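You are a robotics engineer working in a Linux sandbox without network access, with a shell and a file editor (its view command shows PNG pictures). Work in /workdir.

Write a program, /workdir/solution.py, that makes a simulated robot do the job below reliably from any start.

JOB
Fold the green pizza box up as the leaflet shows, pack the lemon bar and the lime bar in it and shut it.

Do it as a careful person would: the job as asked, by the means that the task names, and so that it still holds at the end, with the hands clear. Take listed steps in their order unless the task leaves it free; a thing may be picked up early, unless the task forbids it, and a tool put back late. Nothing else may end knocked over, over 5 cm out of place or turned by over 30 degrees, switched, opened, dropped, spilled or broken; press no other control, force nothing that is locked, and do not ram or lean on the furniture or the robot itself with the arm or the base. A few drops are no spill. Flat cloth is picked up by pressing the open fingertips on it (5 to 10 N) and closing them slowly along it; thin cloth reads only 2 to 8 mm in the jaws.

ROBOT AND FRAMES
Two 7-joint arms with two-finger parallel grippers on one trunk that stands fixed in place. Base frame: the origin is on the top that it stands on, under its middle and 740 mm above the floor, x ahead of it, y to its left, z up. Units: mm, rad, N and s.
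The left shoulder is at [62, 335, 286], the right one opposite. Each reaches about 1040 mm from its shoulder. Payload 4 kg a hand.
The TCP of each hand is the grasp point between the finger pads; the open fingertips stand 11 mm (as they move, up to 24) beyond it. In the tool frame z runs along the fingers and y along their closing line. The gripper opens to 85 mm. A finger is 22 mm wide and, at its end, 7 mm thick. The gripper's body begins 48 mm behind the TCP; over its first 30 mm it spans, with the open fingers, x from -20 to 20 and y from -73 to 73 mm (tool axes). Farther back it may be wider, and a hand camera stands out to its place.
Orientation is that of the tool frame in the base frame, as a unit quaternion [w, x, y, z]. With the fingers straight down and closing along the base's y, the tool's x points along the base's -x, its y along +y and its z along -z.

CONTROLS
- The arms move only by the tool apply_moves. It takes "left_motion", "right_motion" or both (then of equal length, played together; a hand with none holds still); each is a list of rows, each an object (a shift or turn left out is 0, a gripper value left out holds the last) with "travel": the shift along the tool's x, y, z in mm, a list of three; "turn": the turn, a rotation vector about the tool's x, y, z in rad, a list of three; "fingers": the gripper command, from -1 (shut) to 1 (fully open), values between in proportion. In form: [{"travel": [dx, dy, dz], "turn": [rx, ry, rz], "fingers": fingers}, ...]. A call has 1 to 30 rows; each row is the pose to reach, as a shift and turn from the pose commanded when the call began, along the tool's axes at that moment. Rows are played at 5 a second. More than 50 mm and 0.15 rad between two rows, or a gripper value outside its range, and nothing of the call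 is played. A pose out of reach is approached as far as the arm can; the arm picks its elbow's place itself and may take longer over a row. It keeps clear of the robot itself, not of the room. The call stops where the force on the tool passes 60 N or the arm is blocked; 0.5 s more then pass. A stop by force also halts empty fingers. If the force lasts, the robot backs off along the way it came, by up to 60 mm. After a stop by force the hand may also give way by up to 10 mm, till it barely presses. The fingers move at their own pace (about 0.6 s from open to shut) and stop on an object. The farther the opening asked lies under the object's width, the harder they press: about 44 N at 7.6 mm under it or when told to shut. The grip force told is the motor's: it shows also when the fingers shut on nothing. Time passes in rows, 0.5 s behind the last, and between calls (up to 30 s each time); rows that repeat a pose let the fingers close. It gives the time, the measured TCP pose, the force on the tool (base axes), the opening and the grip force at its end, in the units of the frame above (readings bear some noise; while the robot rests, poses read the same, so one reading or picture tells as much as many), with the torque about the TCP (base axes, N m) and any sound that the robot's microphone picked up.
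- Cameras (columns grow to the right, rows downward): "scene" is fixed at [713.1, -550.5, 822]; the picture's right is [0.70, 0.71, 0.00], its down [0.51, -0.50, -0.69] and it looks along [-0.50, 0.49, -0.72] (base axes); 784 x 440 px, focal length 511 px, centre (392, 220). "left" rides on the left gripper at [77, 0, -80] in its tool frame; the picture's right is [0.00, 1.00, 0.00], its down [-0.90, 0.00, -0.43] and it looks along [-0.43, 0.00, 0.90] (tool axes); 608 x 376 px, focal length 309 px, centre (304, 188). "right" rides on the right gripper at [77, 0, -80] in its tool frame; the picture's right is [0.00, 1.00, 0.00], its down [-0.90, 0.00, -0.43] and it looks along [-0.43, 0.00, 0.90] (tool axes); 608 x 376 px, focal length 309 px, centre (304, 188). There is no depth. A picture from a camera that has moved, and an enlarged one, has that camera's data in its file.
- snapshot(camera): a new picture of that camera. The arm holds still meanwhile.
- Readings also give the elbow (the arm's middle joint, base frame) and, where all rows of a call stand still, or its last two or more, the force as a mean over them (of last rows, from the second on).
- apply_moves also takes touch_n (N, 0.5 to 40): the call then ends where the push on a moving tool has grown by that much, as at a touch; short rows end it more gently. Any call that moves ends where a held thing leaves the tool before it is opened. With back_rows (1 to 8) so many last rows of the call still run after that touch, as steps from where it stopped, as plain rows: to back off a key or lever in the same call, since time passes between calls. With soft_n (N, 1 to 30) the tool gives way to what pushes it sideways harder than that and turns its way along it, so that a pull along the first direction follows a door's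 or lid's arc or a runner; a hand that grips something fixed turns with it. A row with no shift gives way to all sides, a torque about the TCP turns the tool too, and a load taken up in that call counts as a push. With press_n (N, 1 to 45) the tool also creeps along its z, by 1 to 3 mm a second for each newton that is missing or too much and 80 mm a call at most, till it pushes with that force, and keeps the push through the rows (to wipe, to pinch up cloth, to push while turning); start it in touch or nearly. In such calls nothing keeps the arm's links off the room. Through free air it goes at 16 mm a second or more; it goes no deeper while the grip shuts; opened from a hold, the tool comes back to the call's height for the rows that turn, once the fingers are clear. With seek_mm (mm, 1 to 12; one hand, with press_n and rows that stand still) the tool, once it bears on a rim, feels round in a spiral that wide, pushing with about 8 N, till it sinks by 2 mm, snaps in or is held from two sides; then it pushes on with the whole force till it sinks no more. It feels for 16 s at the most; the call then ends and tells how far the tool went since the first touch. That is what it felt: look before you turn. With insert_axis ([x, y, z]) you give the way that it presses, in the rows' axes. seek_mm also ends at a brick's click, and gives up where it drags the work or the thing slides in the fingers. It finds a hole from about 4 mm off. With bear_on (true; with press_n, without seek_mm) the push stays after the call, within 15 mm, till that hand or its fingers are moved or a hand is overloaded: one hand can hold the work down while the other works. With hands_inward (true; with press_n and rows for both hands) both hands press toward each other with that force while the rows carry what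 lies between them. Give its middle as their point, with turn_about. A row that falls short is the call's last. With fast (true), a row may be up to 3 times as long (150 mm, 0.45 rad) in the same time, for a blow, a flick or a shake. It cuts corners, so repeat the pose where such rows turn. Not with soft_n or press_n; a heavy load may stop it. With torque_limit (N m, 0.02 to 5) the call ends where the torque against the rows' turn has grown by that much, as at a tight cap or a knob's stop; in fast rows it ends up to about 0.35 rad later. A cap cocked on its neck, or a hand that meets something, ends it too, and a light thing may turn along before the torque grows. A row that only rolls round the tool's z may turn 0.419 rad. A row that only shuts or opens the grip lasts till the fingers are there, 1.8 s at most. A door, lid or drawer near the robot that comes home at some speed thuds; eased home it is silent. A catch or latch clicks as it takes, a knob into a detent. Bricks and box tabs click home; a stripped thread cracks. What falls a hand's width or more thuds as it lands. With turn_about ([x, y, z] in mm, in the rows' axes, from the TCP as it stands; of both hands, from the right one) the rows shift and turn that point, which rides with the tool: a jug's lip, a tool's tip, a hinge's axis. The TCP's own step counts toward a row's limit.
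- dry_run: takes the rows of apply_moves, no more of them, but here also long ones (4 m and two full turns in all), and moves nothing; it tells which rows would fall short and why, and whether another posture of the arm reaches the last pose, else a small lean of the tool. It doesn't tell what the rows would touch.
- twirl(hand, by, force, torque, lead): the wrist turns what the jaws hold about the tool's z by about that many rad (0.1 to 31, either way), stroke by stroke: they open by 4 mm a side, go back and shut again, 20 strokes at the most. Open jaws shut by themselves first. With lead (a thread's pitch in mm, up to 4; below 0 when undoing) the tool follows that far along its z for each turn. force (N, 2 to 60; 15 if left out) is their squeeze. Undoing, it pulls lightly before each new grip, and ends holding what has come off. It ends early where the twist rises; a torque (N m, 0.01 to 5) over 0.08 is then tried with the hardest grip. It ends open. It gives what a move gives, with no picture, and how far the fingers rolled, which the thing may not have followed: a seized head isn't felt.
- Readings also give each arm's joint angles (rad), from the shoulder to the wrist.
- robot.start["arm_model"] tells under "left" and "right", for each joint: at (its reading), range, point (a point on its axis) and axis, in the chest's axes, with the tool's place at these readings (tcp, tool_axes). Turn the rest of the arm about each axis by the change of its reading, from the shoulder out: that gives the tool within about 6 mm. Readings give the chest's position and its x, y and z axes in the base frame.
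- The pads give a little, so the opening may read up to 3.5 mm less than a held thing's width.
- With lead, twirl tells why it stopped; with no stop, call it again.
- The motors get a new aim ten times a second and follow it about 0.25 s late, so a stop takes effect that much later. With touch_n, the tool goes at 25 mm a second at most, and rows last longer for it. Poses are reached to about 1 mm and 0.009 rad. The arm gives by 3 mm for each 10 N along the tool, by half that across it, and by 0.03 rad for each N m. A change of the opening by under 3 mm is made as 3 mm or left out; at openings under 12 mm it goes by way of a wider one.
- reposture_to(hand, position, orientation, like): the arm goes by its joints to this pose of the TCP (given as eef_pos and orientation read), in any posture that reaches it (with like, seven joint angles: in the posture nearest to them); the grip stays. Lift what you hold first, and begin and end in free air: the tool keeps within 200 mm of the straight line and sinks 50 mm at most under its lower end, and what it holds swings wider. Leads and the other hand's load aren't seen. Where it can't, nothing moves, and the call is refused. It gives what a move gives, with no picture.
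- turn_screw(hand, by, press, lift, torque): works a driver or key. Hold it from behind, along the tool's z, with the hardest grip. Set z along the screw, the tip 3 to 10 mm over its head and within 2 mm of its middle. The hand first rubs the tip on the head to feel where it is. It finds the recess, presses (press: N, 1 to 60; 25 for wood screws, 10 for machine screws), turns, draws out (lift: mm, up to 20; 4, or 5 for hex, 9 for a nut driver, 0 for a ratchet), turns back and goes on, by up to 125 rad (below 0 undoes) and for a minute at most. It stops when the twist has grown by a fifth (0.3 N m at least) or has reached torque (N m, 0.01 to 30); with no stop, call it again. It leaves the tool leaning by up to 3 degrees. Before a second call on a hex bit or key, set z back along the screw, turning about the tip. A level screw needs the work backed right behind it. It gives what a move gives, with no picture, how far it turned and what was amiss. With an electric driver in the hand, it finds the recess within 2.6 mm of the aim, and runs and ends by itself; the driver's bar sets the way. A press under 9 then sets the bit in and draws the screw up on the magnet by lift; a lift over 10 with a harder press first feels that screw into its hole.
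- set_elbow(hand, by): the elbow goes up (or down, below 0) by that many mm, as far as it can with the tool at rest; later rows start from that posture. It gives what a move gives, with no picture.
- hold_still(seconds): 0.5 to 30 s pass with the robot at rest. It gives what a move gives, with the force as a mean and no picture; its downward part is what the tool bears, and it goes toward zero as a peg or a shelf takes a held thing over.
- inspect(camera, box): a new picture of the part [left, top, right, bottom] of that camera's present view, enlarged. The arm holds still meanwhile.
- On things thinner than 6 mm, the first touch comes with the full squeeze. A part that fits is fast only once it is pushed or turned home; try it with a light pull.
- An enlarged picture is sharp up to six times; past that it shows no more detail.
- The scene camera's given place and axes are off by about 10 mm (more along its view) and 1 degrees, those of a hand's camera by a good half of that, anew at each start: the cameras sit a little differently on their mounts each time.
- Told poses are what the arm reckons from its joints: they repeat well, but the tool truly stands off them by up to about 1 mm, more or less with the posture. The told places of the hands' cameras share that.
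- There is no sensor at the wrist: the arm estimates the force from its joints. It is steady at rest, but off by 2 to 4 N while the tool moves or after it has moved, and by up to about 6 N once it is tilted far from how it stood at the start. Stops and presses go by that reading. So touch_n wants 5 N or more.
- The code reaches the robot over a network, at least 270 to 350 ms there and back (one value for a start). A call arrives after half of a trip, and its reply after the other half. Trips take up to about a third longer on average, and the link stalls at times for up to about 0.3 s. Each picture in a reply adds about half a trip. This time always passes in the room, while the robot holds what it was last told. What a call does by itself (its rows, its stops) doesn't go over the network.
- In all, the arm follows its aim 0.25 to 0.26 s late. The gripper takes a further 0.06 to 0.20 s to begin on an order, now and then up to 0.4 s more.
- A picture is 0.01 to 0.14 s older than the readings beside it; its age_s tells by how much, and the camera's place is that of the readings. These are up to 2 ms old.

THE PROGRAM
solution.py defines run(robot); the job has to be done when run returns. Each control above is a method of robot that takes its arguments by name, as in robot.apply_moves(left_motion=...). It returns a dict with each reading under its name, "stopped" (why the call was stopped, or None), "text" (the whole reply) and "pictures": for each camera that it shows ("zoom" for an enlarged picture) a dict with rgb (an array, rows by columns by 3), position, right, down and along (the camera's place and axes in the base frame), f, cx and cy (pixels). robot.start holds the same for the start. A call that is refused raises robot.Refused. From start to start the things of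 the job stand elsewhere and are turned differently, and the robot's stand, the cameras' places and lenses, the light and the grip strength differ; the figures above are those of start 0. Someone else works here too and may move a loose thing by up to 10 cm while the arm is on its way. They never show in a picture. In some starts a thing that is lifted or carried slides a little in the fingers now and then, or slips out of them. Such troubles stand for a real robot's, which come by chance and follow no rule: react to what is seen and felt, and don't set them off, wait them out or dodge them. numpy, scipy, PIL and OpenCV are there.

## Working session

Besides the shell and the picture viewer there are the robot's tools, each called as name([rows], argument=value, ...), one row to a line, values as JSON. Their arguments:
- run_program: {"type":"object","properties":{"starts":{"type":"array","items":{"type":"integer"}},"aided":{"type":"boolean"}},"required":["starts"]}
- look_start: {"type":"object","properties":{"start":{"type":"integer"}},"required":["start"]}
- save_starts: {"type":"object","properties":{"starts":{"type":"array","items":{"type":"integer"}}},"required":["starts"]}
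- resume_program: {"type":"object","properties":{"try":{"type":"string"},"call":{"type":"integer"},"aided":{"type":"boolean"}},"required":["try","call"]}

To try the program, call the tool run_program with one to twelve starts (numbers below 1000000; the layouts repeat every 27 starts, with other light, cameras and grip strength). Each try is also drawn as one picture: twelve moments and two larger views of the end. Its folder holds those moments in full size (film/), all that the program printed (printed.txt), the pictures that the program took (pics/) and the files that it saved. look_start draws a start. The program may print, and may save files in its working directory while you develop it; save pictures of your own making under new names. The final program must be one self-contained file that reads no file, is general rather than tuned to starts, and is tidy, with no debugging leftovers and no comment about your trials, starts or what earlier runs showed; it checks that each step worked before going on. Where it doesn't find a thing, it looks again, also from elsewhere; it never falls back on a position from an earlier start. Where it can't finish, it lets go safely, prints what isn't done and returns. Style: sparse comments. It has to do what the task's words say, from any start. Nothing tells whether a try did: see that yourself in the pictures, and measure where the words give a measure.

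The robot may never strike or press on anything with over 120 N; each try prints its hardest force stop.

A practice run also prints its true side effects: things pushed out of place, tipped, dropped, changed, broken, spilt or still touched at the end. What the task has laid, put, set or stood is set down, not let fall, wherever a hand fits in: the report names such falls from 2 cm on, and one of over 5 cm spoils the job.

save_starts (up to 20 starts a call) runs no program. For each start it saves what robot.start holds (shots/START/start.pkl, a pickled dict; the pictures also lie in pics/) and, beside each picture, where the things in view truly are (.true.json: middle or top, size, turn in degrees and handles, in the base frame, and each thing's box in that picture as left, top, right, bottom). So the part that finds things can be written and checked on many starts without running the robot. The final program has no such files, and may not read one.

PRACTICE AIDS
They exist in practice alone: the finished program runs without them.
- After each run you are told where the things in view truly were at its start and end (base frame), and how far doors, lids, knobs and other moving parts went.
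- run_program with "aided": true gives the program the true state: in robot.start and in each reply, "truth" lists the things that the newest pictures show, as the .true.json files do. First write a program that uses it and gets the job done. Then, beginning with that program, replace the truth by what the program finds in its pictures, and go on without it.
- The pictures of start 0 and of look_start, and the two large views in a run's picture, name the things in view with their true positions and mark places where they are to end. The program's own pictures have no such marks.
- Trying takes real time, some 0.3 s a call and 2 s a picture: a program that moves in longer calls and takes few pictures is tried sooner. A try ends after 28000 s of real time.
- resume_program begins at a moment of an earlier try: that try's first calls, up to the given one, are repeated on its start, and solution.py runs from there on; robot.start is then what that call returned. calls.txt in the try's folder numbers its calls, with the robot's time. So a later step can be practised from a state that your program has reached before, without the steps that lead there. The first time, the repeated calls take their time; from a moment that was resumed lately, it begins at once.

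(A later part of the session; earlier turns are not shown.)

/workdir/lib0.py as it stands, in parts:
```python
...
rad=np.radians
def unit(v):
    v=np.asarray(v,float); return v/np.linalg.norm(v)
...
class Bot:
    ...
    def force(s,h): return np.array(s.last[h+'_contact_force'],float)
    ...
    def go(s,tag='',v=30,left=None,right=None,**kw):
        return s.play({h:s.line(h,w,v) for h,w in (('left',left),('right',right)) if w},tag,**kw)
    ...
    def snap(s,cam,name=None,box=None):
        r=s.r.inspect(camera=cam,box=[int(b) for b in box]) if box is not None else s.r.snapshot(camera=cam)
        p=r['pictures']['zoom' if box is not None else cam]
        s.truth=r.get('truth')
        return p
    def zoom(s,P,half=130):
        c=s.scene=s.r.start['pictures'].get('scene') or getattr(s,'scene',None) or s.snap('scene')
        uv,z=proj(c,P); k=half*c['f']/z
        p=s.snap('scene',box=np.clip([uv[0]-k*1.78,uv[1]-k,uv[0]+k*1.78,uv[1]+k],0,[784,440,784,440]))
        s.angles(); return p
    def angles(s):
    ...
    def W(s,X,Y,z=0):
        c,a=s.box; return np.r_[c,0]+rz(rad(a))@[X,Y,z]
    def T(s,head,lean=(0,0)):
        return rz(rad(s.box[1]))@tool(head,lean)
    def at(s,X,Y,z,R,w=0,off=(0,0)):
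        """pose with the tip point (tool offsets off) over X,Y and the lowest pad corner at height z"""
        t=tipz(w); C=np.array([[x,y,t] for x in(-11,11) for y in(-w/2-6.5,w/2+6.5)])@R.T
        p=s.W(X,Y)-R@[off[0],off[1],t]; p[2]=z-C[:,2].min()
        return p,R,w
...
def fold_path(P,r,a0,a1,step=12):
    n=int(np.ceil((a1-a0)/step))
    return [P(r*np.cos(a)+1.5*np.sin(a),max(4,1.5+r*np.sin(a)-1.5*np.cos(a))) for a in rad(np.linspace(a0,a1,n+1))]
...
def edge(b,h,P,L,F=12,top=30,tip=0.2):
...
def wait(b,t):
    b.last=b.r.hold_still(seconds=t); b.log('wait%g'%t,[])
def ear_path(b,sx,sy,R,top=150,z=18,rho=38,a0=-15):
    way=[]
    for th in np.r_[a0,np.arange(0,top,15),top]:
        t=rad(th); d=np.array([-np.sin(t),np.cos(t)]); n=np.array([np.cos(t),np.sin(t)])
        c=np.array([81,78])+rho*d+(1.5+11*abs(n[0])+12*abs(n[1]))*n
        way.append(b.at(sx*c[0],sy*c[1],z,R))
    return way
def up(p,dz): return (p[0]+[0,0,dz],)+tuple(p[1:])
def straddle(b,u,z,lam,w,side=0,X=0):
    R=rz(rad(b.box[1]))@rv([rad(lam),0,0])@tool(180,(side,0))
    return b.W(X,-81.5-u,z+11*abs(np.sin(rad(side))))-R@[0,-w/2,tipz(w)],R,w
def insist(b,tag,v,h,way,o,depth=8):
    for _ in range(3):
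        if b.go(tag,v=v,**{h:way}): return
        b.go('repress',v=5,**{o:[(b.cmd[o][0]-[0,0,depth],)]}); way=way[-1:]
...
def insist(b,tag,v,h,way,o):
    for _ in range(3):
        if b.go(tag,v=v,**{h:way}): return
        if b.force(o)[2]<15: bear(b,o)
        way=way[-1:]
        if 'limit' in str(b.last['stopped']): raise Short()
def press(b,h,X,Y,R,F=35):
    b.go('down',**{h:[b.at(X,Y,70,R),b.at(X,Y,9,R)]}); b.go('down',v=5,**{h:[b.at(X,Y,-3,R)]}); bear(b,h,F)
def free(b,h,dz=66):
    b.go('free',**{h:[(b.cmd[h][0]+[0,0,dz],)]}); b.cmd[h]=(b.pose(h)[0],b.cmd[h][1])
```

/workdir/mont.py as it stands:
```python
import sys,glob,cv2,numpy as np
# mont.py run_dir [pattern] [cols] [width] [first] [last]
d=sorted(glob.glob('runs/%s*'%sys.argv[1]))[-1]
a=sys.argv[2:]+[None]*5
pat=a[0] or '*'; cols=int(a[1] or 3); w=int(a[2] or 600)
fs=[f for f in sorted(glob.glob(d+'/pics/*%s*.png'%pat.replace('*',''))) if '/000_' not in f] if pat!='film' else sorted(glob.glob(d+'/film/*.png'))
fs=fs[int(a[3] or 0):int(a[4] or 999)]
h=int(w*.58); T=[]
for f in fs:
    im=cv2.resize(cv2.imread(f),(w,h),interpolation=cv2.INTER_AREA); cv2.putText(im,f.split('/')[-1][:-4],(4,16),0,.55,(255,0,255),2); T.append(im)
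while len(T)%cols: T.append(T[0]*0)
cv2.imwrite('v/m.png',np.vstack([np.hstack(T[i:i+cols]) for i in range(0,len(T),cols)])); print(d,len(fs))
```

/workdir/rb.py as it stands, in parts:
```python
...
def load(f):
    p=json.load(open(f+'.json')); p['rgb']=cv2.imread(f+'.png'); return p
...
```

View /workdir/start0/pics/000_scene.png

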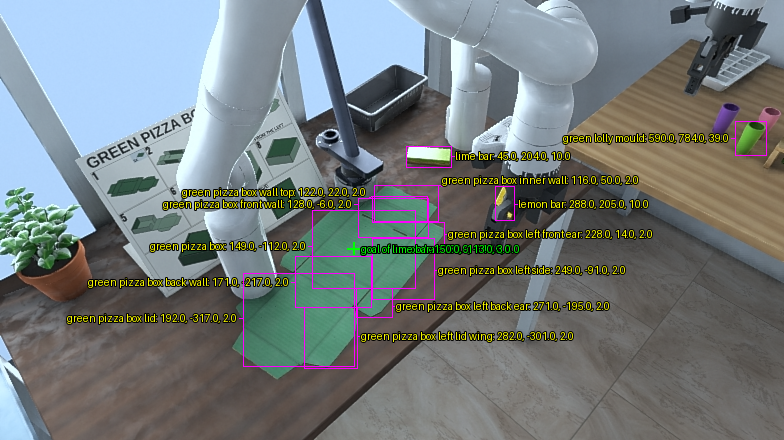

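View /workdir/v/leaf.png

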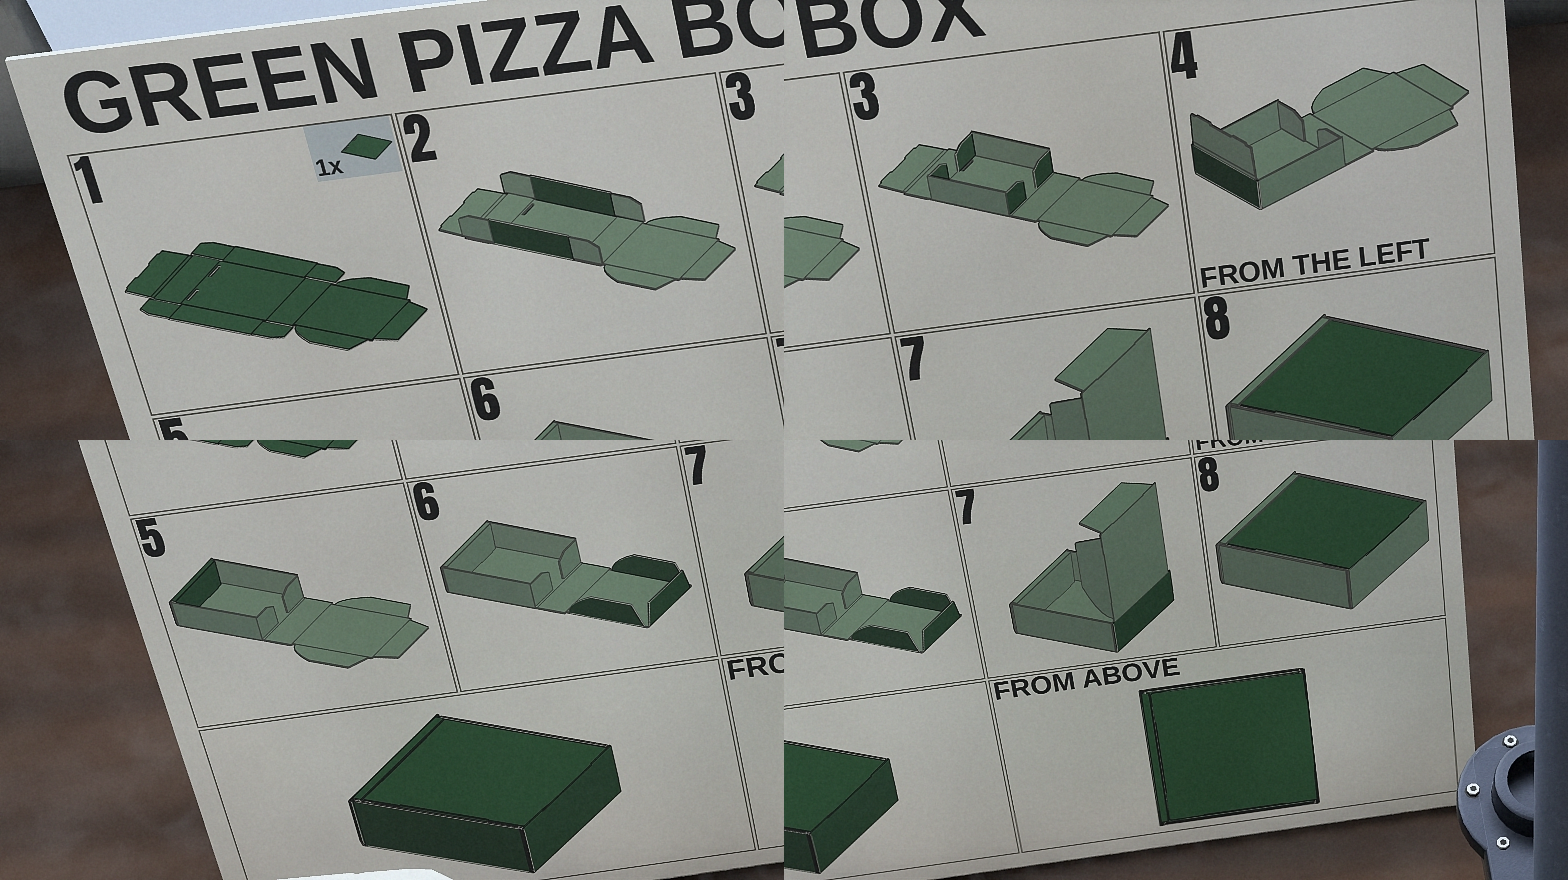

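View /workdir/runs/027_start26/film/11_198s.png

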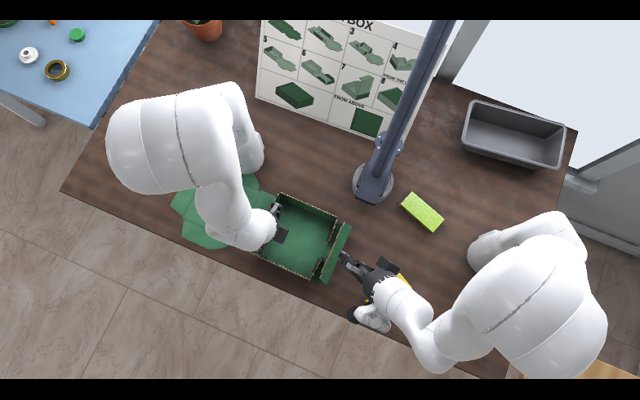

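```bash
cd /workdir; python3 - <<'E'
import json
t=json.load(open('shots/26/pics/000_scene.true.json'))
for x in (t if isinstance(t,list) else t.get('things',t)):
    print(json.dumps(x)[:420])
E
head -60 runs/027_start26/printed.txt; head -40 runs/027_start26/calls.txt | tr '\n' ';'
```

```text
{"name": "green pizza box", "centre": [203.0, -123.0, 2.0], "size": [153.0, 163.0, 3.0], "yaw": 179.0, "tilt": 0, "foot_top_z": [0.0, 3.0], "box": [311, 218, 414, 319]}
{"name": "lemon bar", "centre": [242.0, 140.0, 10.0], "size": [49.0, 109.0, 19.0], "yaw": -119.0, "tilt": 0, "foot_top_z": [0.0, 19.0], "box": [447, 310, 505, 364]}
{"name": "green pizza box inside", "top": [203.0, -125.0, 3.0], "size": [126.0, 126.0], "yaw": 179.0}
{"name": "lime bar", "centre": [19.0, 144.0, 10.0], "size": [49.0, 109.0, 19.0], "yaw": 160.0, "tilt": 0, "foot_top_z": [0.0, 19.0], "box": [488, 210, 544, 263]}
{"name": "green pizza box left back ear", "centre": [303.0, -231.0, 2.0], "handles": [[293.0, -253.0, 2.0]], "moves": "turns", "axis": [-1.0, 0.02, 0.0], "pivot": [305.0, -203.0, 2.0], "now": 0.0, "shut_open": [90.0, 0.0], "box": [278, 275, 311, 307]}
{"name": "green pizza box left lid wing", "centre": [291.0, -337.0, 2.0], "handles": [[306.0, -349.0, 2.0]], "moves": "turns", "axis": [-0.02, -1.0, 0.0], "pivot": [272.0, -333.0, 2.0], "now": 0.0, "shut_open": [90.0, 0.0], "box": [223, 244, 286, 281]}
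{"name": "green pizza box left front ear", "centre": [307.0, -17.0, 2.0], "handles": [[297.0, 6.0, 2.0]], "moves": "turns", "axis": [1.0, -0.02, 0.0], "pivot": [307.0, -46.0, 2.0], "now": -0.0, "shut_open": [90.0, 0.0], "box": [372, 319, 409, 349]}
{"name": "green pizza box left side", "centre": [305.0, -125.0, 2.0], "moves": "turns", "axis": [-0.02, -1.0, 0.0], "pivot": [280.0, -124.0, 2.0], "now": -0.0, "shut_open": [90.0, 0.0], "box": [301, 286, 382, 341]}
{"name": "green pizza box lid", "centre": [200.0, -332.0, 2.0], "moves": "turns", "axis": [-1.0, 0.02, 0.0], "pivot": [201.0, -255.0, 2.0], "now": 0.0, "shut_open": [90.0, 0.0], "box": [223, 182, 320, 273]}
{"name": "green pizza box back wall", "centre": [201.0, -230.0, 2.0], "moves": "turns", "axis": [-1.0, 0.02, 0.0], "pivot": [202.0, -204.0, 2.0], "now": -0.0, "shut_open": [90.0, 0.0], "box": [288, 209, 343, 285]}
{"name": "green pizza box inner wall", "centre": [206.0, 42.0, 2.0], "handles": [[206.0, 59.0, 2.0]], "moves": "turns", "axis": [1.0, -0.02, 0.0], "pivot": [205.0, 16.0, 2.0], "now": 0.0, "shut_open": [90.0, 0.0], "box": [411, 262, 461, 338]}
{"name": "green pizza box lid flap", "centre": [198.0, -429.0, 2.0], "handles": [[198.0, -443.0, 2.0]], "moves": "turns", "axis": [-1.0, 0.02, 0.0], "pivot": [199.0, -408.0, 2.0], "now": 0.0, "shut_open": [90.0, 0.0], "box": [209, 181, 255, 240]}
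{"name": "green pizza box wall top", "centre": [205.0, 13.0, 2.0], "moves": "turns", "axis": [1.0, -0.02, 0.0], "pivot": [205.0, 10.0, 2.0], "now": -0.0, "shut_open": [90.0, 0.0], "box": [408, 261, 439, 329]}
{"name": "green pizza box front wall", "centre": [205.0, -16.0, 2.0], "moves": "turns", "axis": [1.0, -0.02, 0.0], "pivot": [204.0, -41.0, 2.0], "now": -0.0, "shut_open": [90.0, 0.0], "box": [384, 250, 438, 330]}
{"name": "green pizza box right lid wing", "centre": [108.0, -334.0, 2.0], "handles": [[93.0, -346.0, 2.0]], "moves": "turns", "axis": [0.02, 1.0, 0.0], "pivot": [128.0, -331.0, 2.0], "now": 0.0, "shut_open": [90.0, 0.0], "box": [259, 169, 319, 209]}
{"name": "green pizza box right back ear", "centre": [99.0, -228.0, 2.0], "handles": [[103.0, -250.0, 2.0]], "moves": "turns", "axis": [-1.0, 0.02, 0.0], "pivot": [99.0, -199.0, 2.0], "now": 0.0, "shut_open": [90.0, 0.0], "box": [320, 191, 354, 217]}
      T: pizza box=[203, -123, 2]y179 lemon bar=[242, 140, 10]y-119 lime bar=[19, 144, 10]y160
[23] bear |L e(0 0 0) w0 F(-3 11 39) |R F(0 0 2)
      T: L=-0
      T: LS=-0
      T: LS=0
[28] edge1 |L F(-3 10 37) |R e(6 0 2) w0 F(9 -1 -1)
      T: LS=1
[31] lift |L F(-3 9 37) |R e(-1 1 0) w0 F(0 0 1)
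      T: pizza box=[203, -123, 1]y179 LS=6
[35] fold |L F(-3 9 36) |R e(4 2 6) w0 F(4 -2 17)
      T: pizza box=[203, -124, 1]y179 LS=141 LFE=-10
[40] wait5 |L F(-3 9 36) |R F(2 0 13)
      T: LS=145 LFE=-23
[42] back |L F(-3 9 36) |R e(0 1 1) w0 F(0 0 -1)
      T: LS=84 LFE=-8
      T: pizza box=[204, -124, 2]y179
[51] bear |L F(-1 -1 -1) |R e(0 0 0) w0 F(-3 -6 38)
      T: pizza box=[204, -124, 1]y179
      T: RS=-0
      T: pizza box=[204, -124, 2]y179 RS=0
[56] edge1 |L e(-5 -1 0) w0 F(-8 -1 1) |R F(-3 -6 38)
[58] lift |L e(0 0 0) w0 F(1 -2 2) |R F(-3 -6 37)
      T: pizza box=[204, -123, 1]y179 RS=5
[62] fold |L e(-4 -1 6) w0 F(-6 2 10) |R F(-2 -6 37)
      T: RS=141 RBE=-10 RFE=-10
[68] wait5 |L F(-3 1 7) |R F(-2 -6 37)
      T: pizza box=[205, -123, 1]y179 RS=144 RBE=-22 RFE=-22
[70] back |L e(-1 0 0) w0 F(2 -2 -1) |R F(-2 -6 37)
      T: RS=84 RBE=-8 RFE=-8
      T: pizza box=[204, -123, 2]y179
[77] bear |L F(1 -2 -2) |R e(0 0 0) w0 F(-4 -2 16)
[84] sweep |L e(0 -1 0) w0 F(4 -1 -2) |R F(-2 -2 15)
      T: pizza box=[205, -123, 2]y179 RFE=151 RS=81
[88] wait3 |L F(4 -1 -2) |R F(-1 -1 15)
      T: RFE=150 RS=80
[90] out |L e(-1 0 0) w0 F(2 -1 0) |R F(-2 -2 16)
      T: RFE=86
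[97] sweep |L e(0 -1 0) w0 F(1 -2 -1) |R F(-2 -1 16)
      T: RBE=76 RS=92
[99] sweep |L e(0 0 0) w0 F(2 -1 -2) |R F(-2 -1 15)
      T: RBE=150 RS=79
[103] wait3 |L F(2 -1 -1) |R F(-2 -1 15)
      T: RBE=149
[106] out |L e(-1 -1 0) w0 F(1 -1 -1) |R F(-2 -1 15)
      T: RBE=85 RS=71
[110] repush |L e(-1 0 0) w0 F(1 0 -1) |R F(-2 -1 15)
      T: RS=84
[118] bear |L e(0 0 0) w0 F(0 3 15) |R F(-1 -1 0)
[124] sweep |L F(0 2 15) |R e(0 1 0) w0 F(-4 2 2)
      T: LFE=145 LS=78
[128] wait3 |L F(0 2 15) |R F(-4 2 2)
      T: pizza box=[205, -124, 2]y179
[130] out |L F(0 2 15) |R e(0 0 0) w0 F(-1 1 0)
      T: LFE=83 LS=76
[137] sweep |L F(0 2 15) |R e(0 1 0) w0 F(-1 -5 0)
      T: LS=91
[139] sweep |L F(0 2 15) |R e(0 1 0) w0 F(-5 -2 1)
      T: LS=78
[143] wait3 |L F(0 2 15) |R F(-5 -2 1)
[146] out |L F(1 2 15) |R e(0 0 0) w0 F(-2 -1 -2)
1 9.5 s reposture_to;2 14.5 s reposture_to;3 14.8 s snapshot;4 16.7 s apply_moves;5 18.3 s apply_moves;6 20.1 s apply_moves;7 21.5 s apply_moves;8 23.2 s apply_moves;9 25.4 s apply_moves;10 27.2 s apply_moves;11 28.4 s apply_moves;12 30.6 s apply_moves;13 34.8 s apply_moves;14 40.5 s hold_still;15 42.5 s apply_moves;16 43.9 s apply_moves;17 45.9 s apply_moves;18 47.9 s apply_moves;19 49.2 s apply_moves;20 51.0 s apply_moves;21 53.2 s apply_moves;22 55.0 s apply_moves;23 56.2 s apply_moves;24 58.3 s apply_moves;25 62.5 s apply_moves;26 68.3 s hold_still;27 70.3 s apply_moves;28 71.7 s apply_moves;29 72.7 s apply_moves;30 74.2 s apply_moves;31 75.6 s apply_moves;32 77.4 s apply_moves;33 83.8 s apply_moves;34 87.6 s hold_still;35 90.1 s apply_moves;36 96.9 s apply_moves;37 99.1 s apply_moves;38 102.9 s hold_still;39 105.6 s apply_moves;40 110.0 s apply_moves;
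```

```bash
cd /workdir; cat > e17.py <<'E'
def run(robot):
    b=Bot(robot); b.snap('scene'); b.angles(); b.box=b.tbox
    b.go(left=[(None,None,0)],right=[(None,None,0)])
    cfg=(('right','left',-1,b.T(180),b.T(0,(12,0))),('left','right',1,b.T(0),b.T(180,(-10,0))))
    for h,o,sx,R,H in cfg:
        P=lambda u,z:b.at(sx*(76.5+u),0,z,R,0,(-11,0))
        b.go(**{h:[P(57,70),P(57,20)]})
        press(b,o,-45*sx,0,H,38)
        way=edge(b,h,P,51)
        b.go('fold',v=8,**{h:way+fold_path(P,42,40,162 if sx<0 else 170)}); wait(b,5)
        b.go('back',v=20,**{h:[P(-15,48),P(22,48)]})
        if sx<0:
            b.go('fold',v=12,**{h:fold_path(P,42,80,162)}); wait(b,5)
            b.go('back',v=20,**{h:[P(-15,48),P(22,48)]})
        wait(b,5)
        b.go(**{h:[P(22,70)]})
        free(b,o)
E
cat lib0.py e17.py > solution.py
```

```text
(no output)
```

resume_program(try="017_start26", call=2, aided=true)

```text
start 26: the program ran to its end; ended at 101 s after 34 calls; force stops 0; side effects: none; picture: runs/028_start26/film.png
truly, at the start (base frame, mm): green pizza box middle [203.0, -123.0, 2.0], turned 179.0 degrees; lemon bar middle [242.0, 140.0, 10.0], turned -119.0 degrees; green pizza box inside top [203.0, -125.0, 3.0], turned 179.0 degrees; lime bar middle [19.0, 144.0, 10.0], turned 160.0 degrees; green pizza box left back ear middle [303.0, -231.0, 2.0], turned to 0.0 degrees (shut 90.0, open 0.0); green pizza box left lid wing middle [291.0, -337.0, 2.0], turned to 0.0 degrees (shut 90.0, open 0.0); green pizza box left front ear middle [307.0, -17.0, 2.0], turned to -0.0 degrees (shut 90.0, open 0.0); green pizza box left side middle [305.0, -125.0, 2.0], turned to -0.0 degrees (shut 90.0, open 0.0); green pizza box lid middle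 [200.0, -332.0, 2.0], turned to 0.0 degrees (shut 90.0, open 0.0); green pizza box back wall middle [201.0, -230.0, 2.0], turned to -0.0 degrees (shut 90.0, open 0.0); green pizza box inner wall middle [206.0, 42.0, 2.0], turned to 0.0 degrees (shut 90.0, open 0.0); green pizza box lid flap middle [198.0, -429.0, 2.0], turned to 0.0 degrees (shut 90.0, open 0.0); green pizza box wall top middle [205.0, 13.0, 2.0], turned to -0.0 degrees (shut 90.0, open 0.0); green pizza box front wall middle [205.0, -16.0, 2.0], turned to -0.0 degrees (shut 90.0, open 0.0); green pizza box right lid wing middle [108.0, -334.0, 2.0], turned to 0.0 degrees (shut 90.0, open 0.0); green pizza box right back ear middle [99.0, -228.0, 2.0], turned to 0.0 degrees (shut 90.0, open 0.0)
truly, at the end (base frame, mm): green pizza box middle [205.0, -123.0, 2.0], turned 179.0 degrees; lemon bar middle [242.0, 140.0, 10.0], turned -119.0 degrees; lime bar middle [19.0, 144.0, 10.0], turned 160.0 degrees; green pizza box left side middle [280.0, -125.0, 27.0], turned to 93.8 degrees (shut 90.0, open 0.0); green pizza box right side middle [130.0, -122.0, 27.0], turned to 93.0 degrees (shut 90.0, open 0.0); green pizza box right back ear middle [110.0, -222.0, 28.0], turned to -41.4 degrees (shut 90.0, open 0.0); green pizza box right front ear middle [112.0, -22.0, 28.0], turned to -41.4 degrees (shut 90.0, open 0.0); green pizza box left front ear middle [300.0, -23.0, 28.0], turned to -37.6 degrees (shut 90.0, open 0.0); green pizza box left back ear middle [296.0, -226.0, 28.0], turned to -37.6 degrees (shut 90.0, open 0.0); green pizza box front wall middle [207.0, -16.0, 2.0], turned to 0.0 degrees (shut 90.0, open 0.0); green pizza box back wall middle [204.0, -231.0, 2.0], turned to 0.2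 degrees (shut 90.0, open 0.0); green pizza box wall top middle [207.0, 13.0, 2.0], turned to -0.0 degrees (shut 90.0, open 0.0); green pizza box inner wall middle [208.0, 41.0, 2.0], turned to -0.0 degrees (shut 90.0, open 0.0); green pizza box lid middle [202.0, -333.0, 2.0], turned to -0.2 degrees (shut 90.0, open 0.0); green pizza box right lid wing middle [111.0, -335.0, 2.0], turned to 0.0 degrees (shut 90.0, open 0.0); green pizza box left lid wing middle [294.0, -337.0, 2.0], turned to 0.0 degrees (shut 90.0, open 0.0)
truly, parts that move: green pizza box left back ear turns from 90 (shut) to 0 (open) degrees: 0 at the start, -37.6 to 0 on the way, -37.6 at the end; green pizza box left lid wing turns from 90 (shut) to 0 (open) degrees: 0 at the start, 0 to 0 on the way, 0 at the end; green pizza box left front ear turns from 90 (shut) to 0 (open) degrees: -0 at the start, -68.1 to 0.1 on the way, -37.6 at the end; green pizza box left side turns from 90 (shut) to 0 (open) degrees: -0 at the start, -0.1 to 157.6 on the way, 93.8 at the end; green pizza box lid turns from 90 (shut) to 0 (open) degrees: 0 at the start, -0.2 to 0 on the way, -0.2 at the end; green pizza box back wall turns from 90 (shut) to 0 (open) degrees: -0 at the start, -0 to 0.2 on the way, 0.2 at the end; green pizza box inner wall turns from 90 (shut) to 0 (open) degrees: 0 at the start, 0 to 0 on the way, -0 at the end; green pizza box lid flap turns from 90 (shut) to 0 (open) degrees: 0 at the start, 0 to 0 on the way, 0 at the end
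      T: pizza box=[203, -123, 2]y179 lemon bar=[242, 140, 10]y-119 lime bar=[19, 144, 10]y160
[23] bear |L e(0 0 0) w0 F(-3 9 38) |R F(0 -1 2)
      T: L=-0
      T: LS=-0
      T: LS=0
[28] edge1 |L F(-3 9 38) |R e(6 0 2) w0 F(8 -1 -1)
      T: pizza box=[203, -123, 1]y179 LS=1
[31] lift |L F(-3 9 38) |R e(0 1 0) w0 F(0 0 1)
      T: LS=6
[37] fold |L F(-3 8 38) |R e(4 1 9) w0 F(6 -6 24)
      T: pizza box=[203, -124, 1]y179 LS=147 LFE=-27
[43] wait5 |L F(-3 8 38) |R F(1 -2 8)
      T: LS=157 LFE=-66
[45] back |L F(-3 8 38) |R e(0 1 1) w0 F(-2 0 1)
      T: LS=91 LFE=-34
[48] fold |L F(-3 8 38) |R e(2 1 4) w0 F(3 -3 10)
      T: LS=155 LFE=-57
[53] wait5 |L F(-3 8 38) |R F(2 -2 7)
      T: LS=158 LFE=-68
[55] back |L F(-3 7 38) |R e(0 0 0) w0 F(-3 2 2)
      T: LS=94 LFE=-38
[61] wait5 |L F(-3 8 38) |R F(-3 2 2)
      T: pizza box=[204, -124, 1]y179
      T: pizza box=[204, -124, 2]y179
[70] bear |L F(0 -1 -1) |R e(0 0 0) w0 F(-4 -3 39)
      T: pizza box=[204, -124, 1]y179
      T: RS=-0
      T: pizza box=[204, -124, 2]y179 RS=0
[76] edge1 |L e(-5 0 0) w0 F(-8 -1 3) |R F(-3 -3 39)
[76] edge1 |L e(-7 0 0) w0 F(-11 -1 3) |R F(-3 -3 39)
[79] lift |L e(1 1 0) w0 F(0 0 3) |R F(-2 -3 38)
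      T: pizza box=[205, -124, 1]y179 RS=4
[85] fold |L e(-4 0 12) w0 F(-7 5 25) |R F(-1 -3 37)
      T: pizza box=[206, -123, 1]y179 RS=150 RBE=-35 RFE=-35
[91] wait5 |L F(-4 2 13) |R F(0 -3 38)
      T: RS=160 RBE=-76 RFE=-76
[93] back |L e(0 0 -1) w0 F(0 -1 -2) |R F(0 -3 38)
      T: RS=93 RFE=-41 RBE=-41
[99] wait5 |L F(0 -1 -1) |R F(-1 -3 38)
      T: pizza box=[205, -123, 2]y179
```

```bash
cd /workdir
cat > e18.py <<'E'
def run(robot):
    b=Bot(robot); b.snap('scene'); b.angles(); b.box=b.tbox
    cfg=(('right','left',-1,b.T(180),b.T(0,(12,0))),('left','right',1,b.T(0),b.T(180,(-10,0))))
    for h,o,sx,R,H in cfg[::-1]:
        b.go(**{h:[b.at(sx*100,0,70,R)]})
        press(b,o,-45*sx,0,H,15)
        for sy in (-1,1):
            Rr={(1,1):b.T(0,(0,-15)),(1,-1):b.T(70)}.get((sx,sy),b.T(180,(-12,0)))
            way=ear_path(b,sx,sy,Rr)
            pre=[ear_path(b,sx,sy,Rr,a0=a)[0] for a in (-55,-35)]
            b.go('sweep',v=12,**{h:[up(pre[0],45)]+pre+way}); wait(b,3)
            b.go('out',v=15,**{h:way[:6:-1]+[up(way[6],45)]})
        P=lambda u,z:b.at(sx*(76.5+u),0,z,R,0,(-11,0))
        b.go('repush',v=15,**{h:[P(20,63),P(20,35),P(0.5,35),P(0.5,35),P(20,35),P(20,70)]})
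        free(b,o)
    H=b.T(90,(-10,0)); F=b.T(90)
    P=lambda u,z:b.at(0,-81.5-u,z,F,0,(11,0))
    b.go('to',left=[b.at(0,-130,80,b.T(45)),P(112,70),P(112,20)])
    press(b,'right',0,62,H,38)
    way=edge(b,'left',lambda u,z:P(u+58.3,z),48.2)
    b.go('set',v=8,left=way[:3]+[P(92,22),P(84,36),P(112,30),P(112,1)])
    b.go('curl',v=8,left=[P(104,1),P(99,14),P(91,32),P(78,50),P(62,63),P(45,66),P(30,54),P(15,42)]); wait(b,2)
    b.go('back',v=20,left=[P(40,60),P(90,55),P(90,1)]); f0=b.force('left')
    n=unit(P(1,0)[0]-P(0,0)[0]); u=56
    for _ in range(3):
        b.go('crease',v=8,left=[P(u,1)]); f=(b.force('left')-f0)@n
        if f>6: break
        u-=4
    b.go('raise',v=8,left=[P(u*np.cos(a),u*np.sin(a)*.8+1) for a in rad([10,20,30,42,55])]+[P(15,33),P(4,33)]); wait(b,4)
    S=lambda u,z,lam,w:straddle(b,u,z,lam,w,-16)
    b.go('turn',left=[P(30,33),P(70,45),S(85,80,0,50),S(80,43,36,50)])
    b.zoom(b.W(0,-60,30))
    G=lambda v,*way:insist(b,'roll',v,'left',list(way),'right')
    G(10,S(30,41,42,46),S(6,40,42,45))
    G(6,S(5,40,30,39))
    G(6,S(4,40,20,35))
    G(4,S(4,39,10,32))
    G(4,S(4,33,0,26))
    b.zoom(b.W(0,-60,30))
    G(4,S(3,26,0,20))
    G(4,S(3,22,0,15))
    G(4,S(2,20,0,9),(None,),(None,))
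    b.zoom(b.W(0,-60,30))
    G(4,S(0,17,0,4),(None,),(None,))
    G(10,S(12,17,0,32),(None,),(None,))
    G(10,S(12,80,0,32))
    b.zoom(b.W(0,-60,30))
E
cat lib0.py e18.py > solution.py
```

```text
(no output)
```

resume_program(try="028_start26", call=34, aided=true)

```text
start 26: the program ran to its end; ended at 253 s after 64 calls; force stops 0; side effects: gift is still touched; picture: runs/029_start26/film.png
truly, at the start (base frame, mm): green pizza box middle [203.0, -123.0, 2.0], turned 179.0 degrees; lemon bar middle [242.0, 140.0, 10.0], turned -119.0 degrees; green pizza box inside top [203.0, -125.0, 3.0], turned 179.0 degrees; lime bar middle [19.0, 144.0, 10.0], turned 160.0 degrees; green pizza box left back ear middle [303.0, -231.0, 2.0], turned to 0.0 degrees (shut 90.0, open 0.0); green pizza box left lid wing middle [291.0, -337.0, 2.0], turned to 0.0 degrees (shut 90.0, open 0.0); green pizza box left front ear middle [307.0, -17.0, 2.0], turned to -0.0 degrees (shut 90.0, open 0.0); green pizza box left side middle [305.0, -125.0, 2.0], turned to -0.0 degrees (shut 90.0, open 0.0); green pizza box lid middle [200.0, -332.0, 2.0], turned to 0.0 degrees (shut 90.0, open 0.0); green pizza box back wall middle [201.0, -230.0, 2.0], turned to -0.0 degrees (shut 90.0, open 0.0); green pizza box inner wall middle [206.0, 42.0, 2.0], turned to 0.0 degrees (shut 90.0, open 0.0); green pizza box lid flap middle [198.0, -429.0, 2.0], turned to 0.0 degrees (shut 90.0, open 0.0); green pizza box wall top middle [205.0, 13.0, 2.0], turned to -0.0 degrees (shut 90.0, open 0.0); green pizza box front wall middle [205.0, -16.0, 2.0], turned to -0.0 degrees (shut 90.0, open 0.0); green pizza box right lid wing middle [108.0, -334.0, 2.0],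 turned to 0.0 degrees (shut 90.0, open 0.0); green pizza box right back ear middle [99.0, -228.0, 2.0], turned to 0.0 degrees (shut 90.0, open 0.0)
truly, at the end (base frame, mm): green pizza box middle [211.0, -130.0, 1.0], turned 179.0 degrees; lemon bar middle [242.0, 140.0, 10.0], turned -119.0 degrees; lime bar middle [19.0, 144.0, 10.0], turned 160.0 degrees; green pizza box right back ear middle [158.0, -206.0, 31.0], turned to 94.0 degrees (shut 90.0, open 0.0); green pizza box left back ear middle [258.0, -211.0, 26.0], turned to 86.1 degrees (shut 90.0, open 0.0); green pizza box back wall middle [210.0, -237.0, 2.0], turned to 0.4 degrees (shut 90.0, open 0.0); green pizza box left side middle [287.0, -131.0, 27.0], turned to 90.9 degrees (shut 90.0, open 0.0); green pizza box right side middle [131.0, -129.0, 27.0], turned to 81.7 degrees (shut 90.0, open 0.0); green pizza box inner wall middle [213.0, 35.0, 2.0], turned to 0.2 degrees (shut 90.0, open 0.0); green pizza box lid middle [209.0, -339.0, 2.0], turned to -0.4 degrees (shut 90.0, open 0.0); green pizza box right lid wing middle [117.0, -341.0, 2.0], turned to 0.0 degrees (shut 90.0, open 0.0); green pizza box left lid wing middle [300.0, -344.0, 2.0], turned to 0.0 degrees (shut 90.0, open 0.0); green pizza box lid flap middle [208.0, -437.0, 2.0], turned to 0.0 degrees (shut 90.0, open 0.0); leaflet middle [-207.0, -176.0, 133.0], turned 92.0 degrees
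truly, parts that move: green pizza box left back ear turns from 90 (shut) to 0 (open) degrees: 0 at the start, -68 to 86.1 on the way, 86.1 at the end; green pizza box left lid wing turns from 90 (shut) to 0 (open) degrees: 0 at the start, 0 to 0.1 on the way, 0 at the end; green pizza box left front ear turns from 90 (shut) to 0 (open) degrees: -0 at the start, -68.1 to 143.9 on the way, 81.7 at the end; green pizza box left side turns from 90 (shut) to 0 (open) degrees: -0 at the start, -0.1 to 157.6 on the way, 90.9 at the end; green pizza box lid turns from 90 (shut) to 0 (open) degrees: 0 at the start, -0.4 to 0 on the way, -0.4 at the end; green pizza box back wall turns from 90 (shut) to 0 (open) degrees: -0 at the start, -0 to 0.4 on the way, 0.4 at the end; green pizza box inner wall turns from 90 (shut) to 0 (open) degrees: 0 at the start, 0 to 0.6 on the way, 0.2 at the end; green pizza box lid flap turns from 90 (shut) to 0 (open) degrees: 0 at the start, 0 to 0 on the way, 0 at the end
164 RS=82
[133] wait3 |L F(3 0 -2) |R F(0 -1 14)
[135] out |L e(0 0 0) w0 F(1 -2 0) |R F(1 -2 14)
      T: RBE=94 RS=81
[140] repush |L e(0 0 -1) w0 F(0 -1 0) |R F(0 -1 14)
      T: RS=82
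      T: pizza box=[214, -130, 2]y178
[147] bear |L e(0 0 0) w0 F(1 3 15) |R F(-3 0 0)
[154] sweep |L F(1 2 15) |R e(0 0 0) w0 F(-2 0 -1)
      T: LFE=144 LS=91
[158] wait3 |L F(1 2 15) |R F(-2 0 -1)
      T: LFE=143 LS=90
[160] out |L F(1 2 15) |R e(0 0 1) w0 F(-2 0 -2)
      T: LFE=82 LS=88
[167] sweep |L F(1 2 15) |R e(0 -1 0) w0 F(1 -1 -2)
      T: pizza box=[214, -131, 2]y178 LS=92
[170] sweep |L F(1 2 15) |R e(0 0 0) w0 F(-3 -2 1)
      T: LS=86
[173] wait3 |L F(1 2 14) |R F(-3 -2 1)
      T: LS=85
[176] out |L F(1 2 14) |R e(0 -1 1) w0 F(-2 2 0)
      T: LS=83
[180] repush |L F(-2 0 14) |R e(0 0 1) w0 F(-2 -1 -2)
      T: pizza box=[212, -131, 2]y179 LS=92
      T: pizza box=[212, -130, 2]y179 L=0
      T: L=-0
[193] bear |L F(0 -2 0) |R e(0 0 0) w0 F(2 -4 39)
      T: pizza box=[212, -130, 1]y179
      T: WT=0 FW=-0
      T: FW=0
[199] edge1 |L e(-1 0 1) w0 F(0 -2 -1) |R F(1 -4 39)
[200] edge1 |L e(0 5 1) w0 F(2 7 2) |R F(2 -4 39)
[201] edge1 |L e(0 7 1) w0 F(3 10 3) |R F(2 -4 39)
      T: FW=-0
[203] lift |L e(0 0 1) w0 F(0 -1 -1) |R F(2 -4 39)
      T: IW=1 WT=1 FW=0
[208] set |L e(-1 0 1) w0 F(0 -1 -1) |R F(2 -5 39)
      T: pizza box=[212, -131, 1]y179 IW=0 WT=-0 LS=91
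[212] curl |L e(-1 0 0) w0 F(0 -1 0) |R F(1 -4 39)
      T: pizza box=[212, -130, 1]y179
[215] wait2 |L F(0 -1 0) |R F(1 -4 39)
[218] back |L e(-1 1 2) w0 F(1 0 5) |R F(1 -4 39)
[219] crease |L e(0 2 2) w0 F(0 3 6) |R F(1 -4 39)
      T: FW=-0
[220] crease |L e(0 1 2) w0 F(1 3 6) |R F(1 -4 39)
[221] crease |L e(0 2 2) w0 F(0 4 8) |R F(1 -4 39)
[224] raise |L e(0 0 1) w0 F(1 -1 0) |R F(1 -4 39)
      T: pizza box=[211, -130, 1]y179 FW=0
[229] wait4 |L F(1 -1 0) |R F(1 -4 39)
[234] turn |L e(0 0 1) w51 F(1 -1 -2) |R F(1 -4 40)
      T: LBE=86
[238] roll |L e(0 -1 1) w47 F(1 -2 0) |R F(1 -3 39)
[239] roll |L e(0 0 0) w40 F(2 -2 -1) |R F(1 -3 39)
[240] roll |L e(0 0 0) w36 F(0 -2 0) |R F(1 -3 39)
[241] roll |L e(0 0 1) w32 F(0 -2 -2) |R F(1 -3 39)
[243] roll |L e(0 0 1) w26 F(1 -2 2) |R F(0 -3 39)
[244] roll |L e(-1 0 0) w20 F(1 -1 1) |R F(0 -3 39)
[245] roll |L e(-1 0 1) w14 F(0 -1 0) |R F(0 -3 39)
[247] roll |L e(0 0 0) w9 F(0 -1 0) |R F(0 -3 39)
[249] roll |L e(0 0 0) w4 F(1 -1 0) |R F(0 -3 39)
[250] roll |L e(0 0 0) w32 F(0 -2 0) |R F(0 -3 39)
[253] roll |L e(0 0 1) w32 F(1 -1 -2) |R F(0 -3 39)
```

```bash
cd /workdir; head -24 runs/029_start26/printed.txt; cat runs/029_start26/calls.txt | tr '\n' ';'; python3 mont.py 029 film 4 480
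```

```text
      T: pizza box=[206, -123, 1]y179 lemon bar=[242, 140, 10]y-119 lime bar=[19, 144, 10]y160 LS=94 RS=93 LFE=-38 RBE=-41 RFE=-41 LBE=-38 L=-0
      T: pizza box=[206, -124, 2]y179
      T: pizza box=[206, -124, 1]y179
[105] bear |L F(-1 -3 -3) |R e(0 0 0) w0 F(-6 0 16)
      T: pizza box=[206, -124, 2]y179
[112] sweep |L e(0 -1 -1) w0 F(2 0 0) |R F(0 -2 14)
      T: pizza box=[215, -130, 2]y179 RFE=140 RS=89 WT=1
[113] sweep |L e(0 1 0) w0 F(2 -1 0) |R F(0 -2 14)
      T: RFE=160 RS=83
[117] wait3 |L F(2 -1 0) |R F(0 -2 14)
[120] out |L e(0 0 0) w0 F(0 0 -1) |R F(0 -2 14)
      T: RFE=92
[126] sweep |L e(-1 -1 0) w0 F(-1 -2 1) |R F(0 -1 14)
      T: RBE=36 RS=92 LFE=-37
[129] sweep |L e(0 0 0) w0 F(3 -1 -2) |R F(0 -1 14)
      T: pizza box=[215, -130, 2]y178 RBE=164 RS=82
[133] wait3 |L F(3 0 -2) |R F(0 -1 14)
[135] out |L e(0 0 0) w0 F(1 -2 0) |R F(1 -2 14)
      T: RBE=94 RS=81
[140] repush |L e(0 0 -1) w0 F(0 -1 0) |R F(0 -1 14)
      T: RS=82
      T: pizza box=[214, -130, 2]y178
[147] bear |L e(0 0 0) w0 F(1 3 15) |R F(-3 0 0)
[154] sweep |L F(1 2 15) |R e(0 0 0) w0 F(-2 0 -1)
1 9.5 s reposture_to;2 14.5 s reposture_to;3 14.8 s snapshot;4 16.7 s apply_moves;5 18.3 s apply_moves;6 20.1 s apply_moves;7 21.5 s apply_moves;8 23.2 s apply_moves;9 25.4 s apply_moves;10 27.2 s apply_moves;11 28.4 s apply_moves;12 30.6 s apply_moves;13 37.4 s apply_moves;14 43.1 s hold_still;15 44.9 s apply_moves;16 47.5 s apply_moves;17 53.3 s hold_still;18 55.1 s apply_moves;19 60.8 s hold_still;20 61.8 s apply_moves;21 63.2 s apply_moves;22 65.2 s apply_moves;23 67.2 s apply_moves;24 68.5 s apply_moves;25 70.3 s apply_moves;26 72.5 s apply_moves;27 74.3 s apply_moves;28 75.5 s apply_moves;29 76.5 s apply_moves;30 78.6 s apply_moves;31 85.4 s apply_moves;32 91.2 s hold_still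;33 93.0 s apply_moves;34 98.8 s hold_still;35 99.0 s snapshot;36 100.2 s apply_moves;37 102.2 s apply_moves;38 103.5 s apply_moves;39 105.3 s apply_moves;40 112.1 s apply_moves;41 113.1 s apply_moves;42 116.9 s hold_still;43 119.5 s apply_moves;44 126.2 s apply_moves;45 128.8 s apply_moves;46 132.6 s hold_still;47 135.2 s apply_moves;48 139.6 s apply_moves;49 140.9 s apply_moves;50 142.1 s apply_moves;51 143.9 s apply_moves;52 145.3 s apply_moves;53 147.1 s apply_moves;54 153.9 s apply_moves;55 157.6 s hold_still;56 160.2 s apply_moves;57 167.0 s apply_moves;58 169.6 s apply_moves;59 173.4 s hold_still;60 175.9 s apply_moves;61 180.3 s apply_moves;62 181.7 s apply_moves;63 186.1 s apply_moves;64 189.8 s apply_moves;65 191.2 s apply_moves;66 193.0 s apply_moves;67 195.3 s apply_moves;68 197.8 s apply_moves;69 199.0 s apply_moves;70 200.0 s apply_moves;71 200.9 s apply_moves;72 203.1 s apply_moves;73 207.5 s apply_moves;74 212.5 s apply_moves;75 215.3 s hold_still;76 217.7 s apply_moves;77 219.4 s apply_moves;78 220.4 s apply_moves;79 221.4 s apply_moves;80 224.4 s apply_moves;81 229.2 s hold_still;82 234.3 s apply_moves;83 234.6 s snapshot;84 235.0 s inspect;85 237.5 s apply_moves;86 238.8 s apply_moves;87 240.0 s apply_moves;88 241.2 s apply_moves;89 242.6 s apply_moves;90 242.8 s inspect;91 244.2 s apply_moves;92 245.3 s apply_moves;93 246.7 s apply_moves;94 247.0 s inspect;95 249.1 s apply_moves;96 250.4 s apply_moves;97 252.6 s apply_moves;98 252.9 s inspect;runs/029_start26 12
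```

View /workdir/v/m.png

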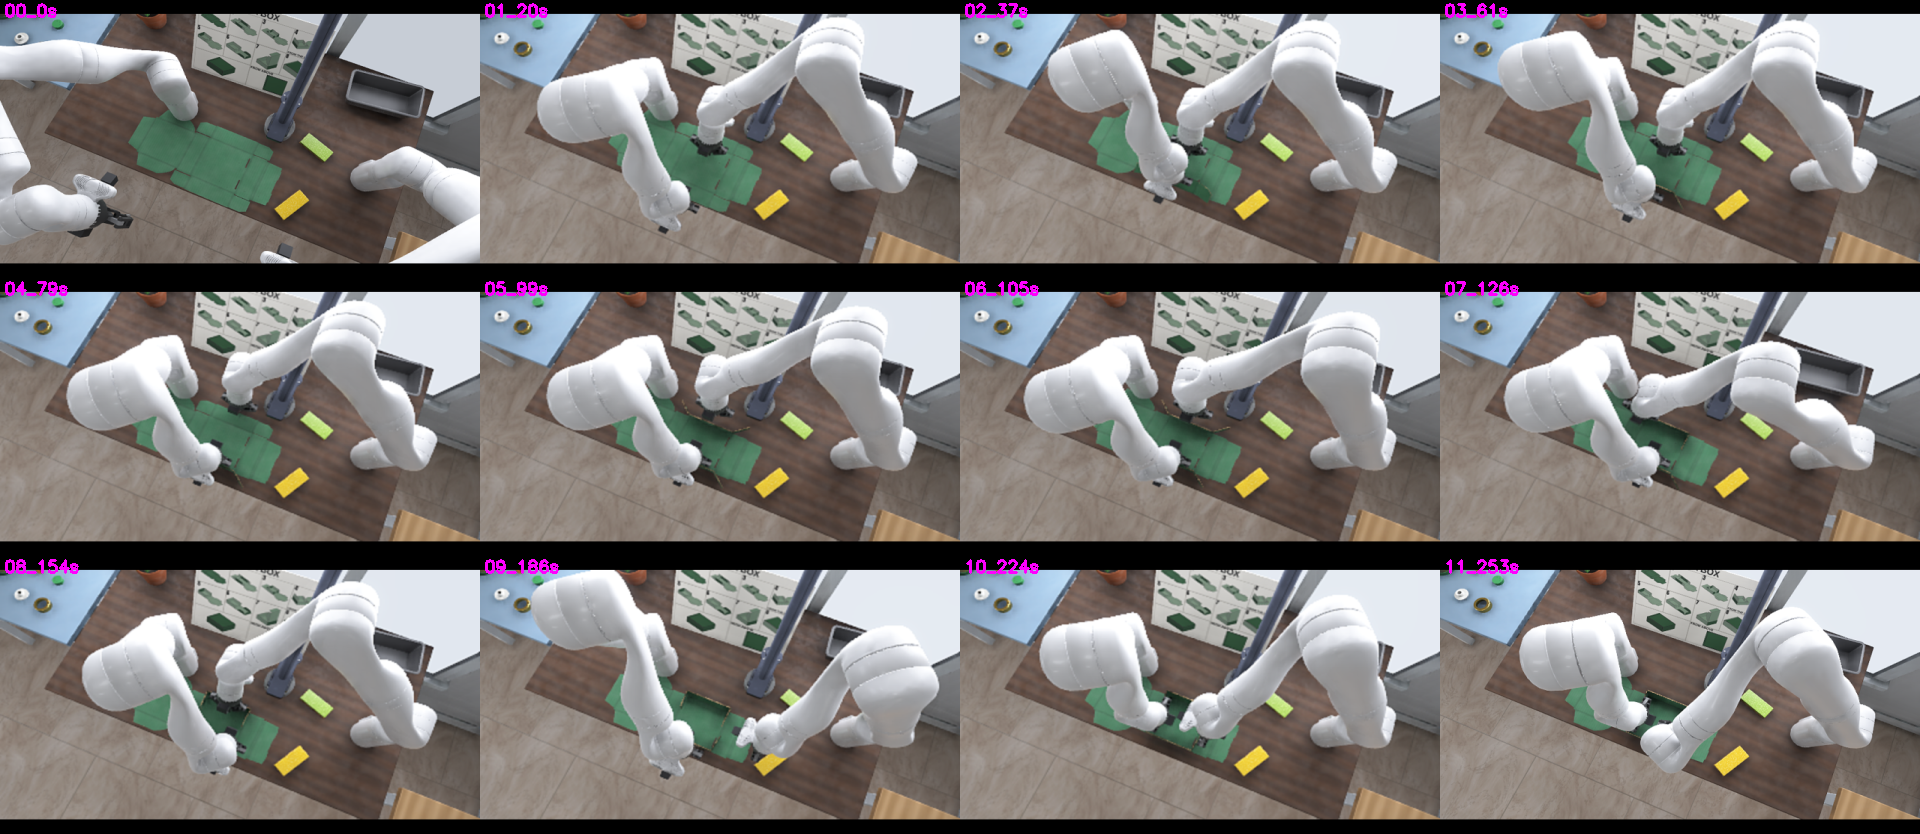

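```bash
cd /workdir; cat > e19.py <<'E'
def run(robot):
    b=Bot(robot); b.snap('scene'); b.angles(); b.box=b.tbox
    R=b.T(0); sx=1
    b.go(right=[b.at(-70,0,90,b.T(180,(-10,0)))])
    b.go(left=[b.at(100,0,75,R)])
    press(b,'right',-45,0,b.T(180,(-10,0)),25)
    P=lambda u,z:b.at(sx*(76.5+u),0,z,R,0,(-11,0))
    b.go('repush',v=15,left=[P(20,63),P(20,35),P(0.5,35),P(0.5,35),P(20,35),P(20,70)])
    free(b,'right')
    b.box=b.tbox
    H=b.T(90,(-10,0)); F=b.T(90)
    P=lambda u,z:b.at(0,-81.5-u,z,F,0,(11,0))
    b.go('to',left=[b.at(0,-130,80,b.T(45)),P(112,70),P(112,20)])
    press(b,'right',0,62,H,38)
    way=edge(b,'left',lambda u,z:P(u+58.3,z),48.2)
    b.go('set',v=8,left=way[:3]+[P(92,22),P(84,36),P(112,30),P(112,1)])
    b.go('curl',v=8,left=[P(104,1),P(99,14),P(91,32),P(78,50),P(62,63),P(45,66),P(30,54),P(15,42)]); wait(b,2)
    b.go('back',v=20,left=[P(40,60),P(90,55),P(90,1)]); f0=b.force('left')
    n=unit(P(1,0)[0]-P(0,0)[0]); u=56
    for _ in range(3):
        b.go('crease',v=8,left=[P(u,1)]); f=(b.force('left')-f0)@n
        if f>6: break
        u-=4
    b.go('raise',v=8,left=[P(u*np.cos(a),u*np.sin(a)*.8+1) for a in rad([10,20,30,42,55])]+[P(15,33),P(4,33)]); wait(b,4)
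    b.box=b.tbox
    S=lambda u,z,lam,w:straddle(b,u,z,lam,w,-16)
    b.go('turn',left=[P(30,33),P(70,45),S(85,80,0,50),S(80,43,36,50)])
    b.zoom(b.W(0,-60,30))
    G=lambda v,*way:insist(b,'roll',v,'left',list(way),'right')
    G(10,S(30,41,42,46),S(6,40,42,45))
    G(6,S(5,40,30,39))
    G(6,S(4,40,20,35))
    G(4,S(4,39,10,32))
    G(4,S(4,33,0,26))
    b.zoom(b.W(0,-60,30))
    G(4,S(3,26,0,20))
    G(4,S(3,22,0,15))
    G(4,S(2,20,0,9),(None,),(None,))
    b.zoom(b.W(0,-60,30))
    G(4,S(0,17,0,4),(None,),(None,))
    G(10,S(12,17,0,32),(None,),(None,))
    G(10,S(12,80,0,32))
    b.zoom(b.W(0,-60,30))
E
cat lib0.py e19.py > solution.py
```

```text
(no output)
```

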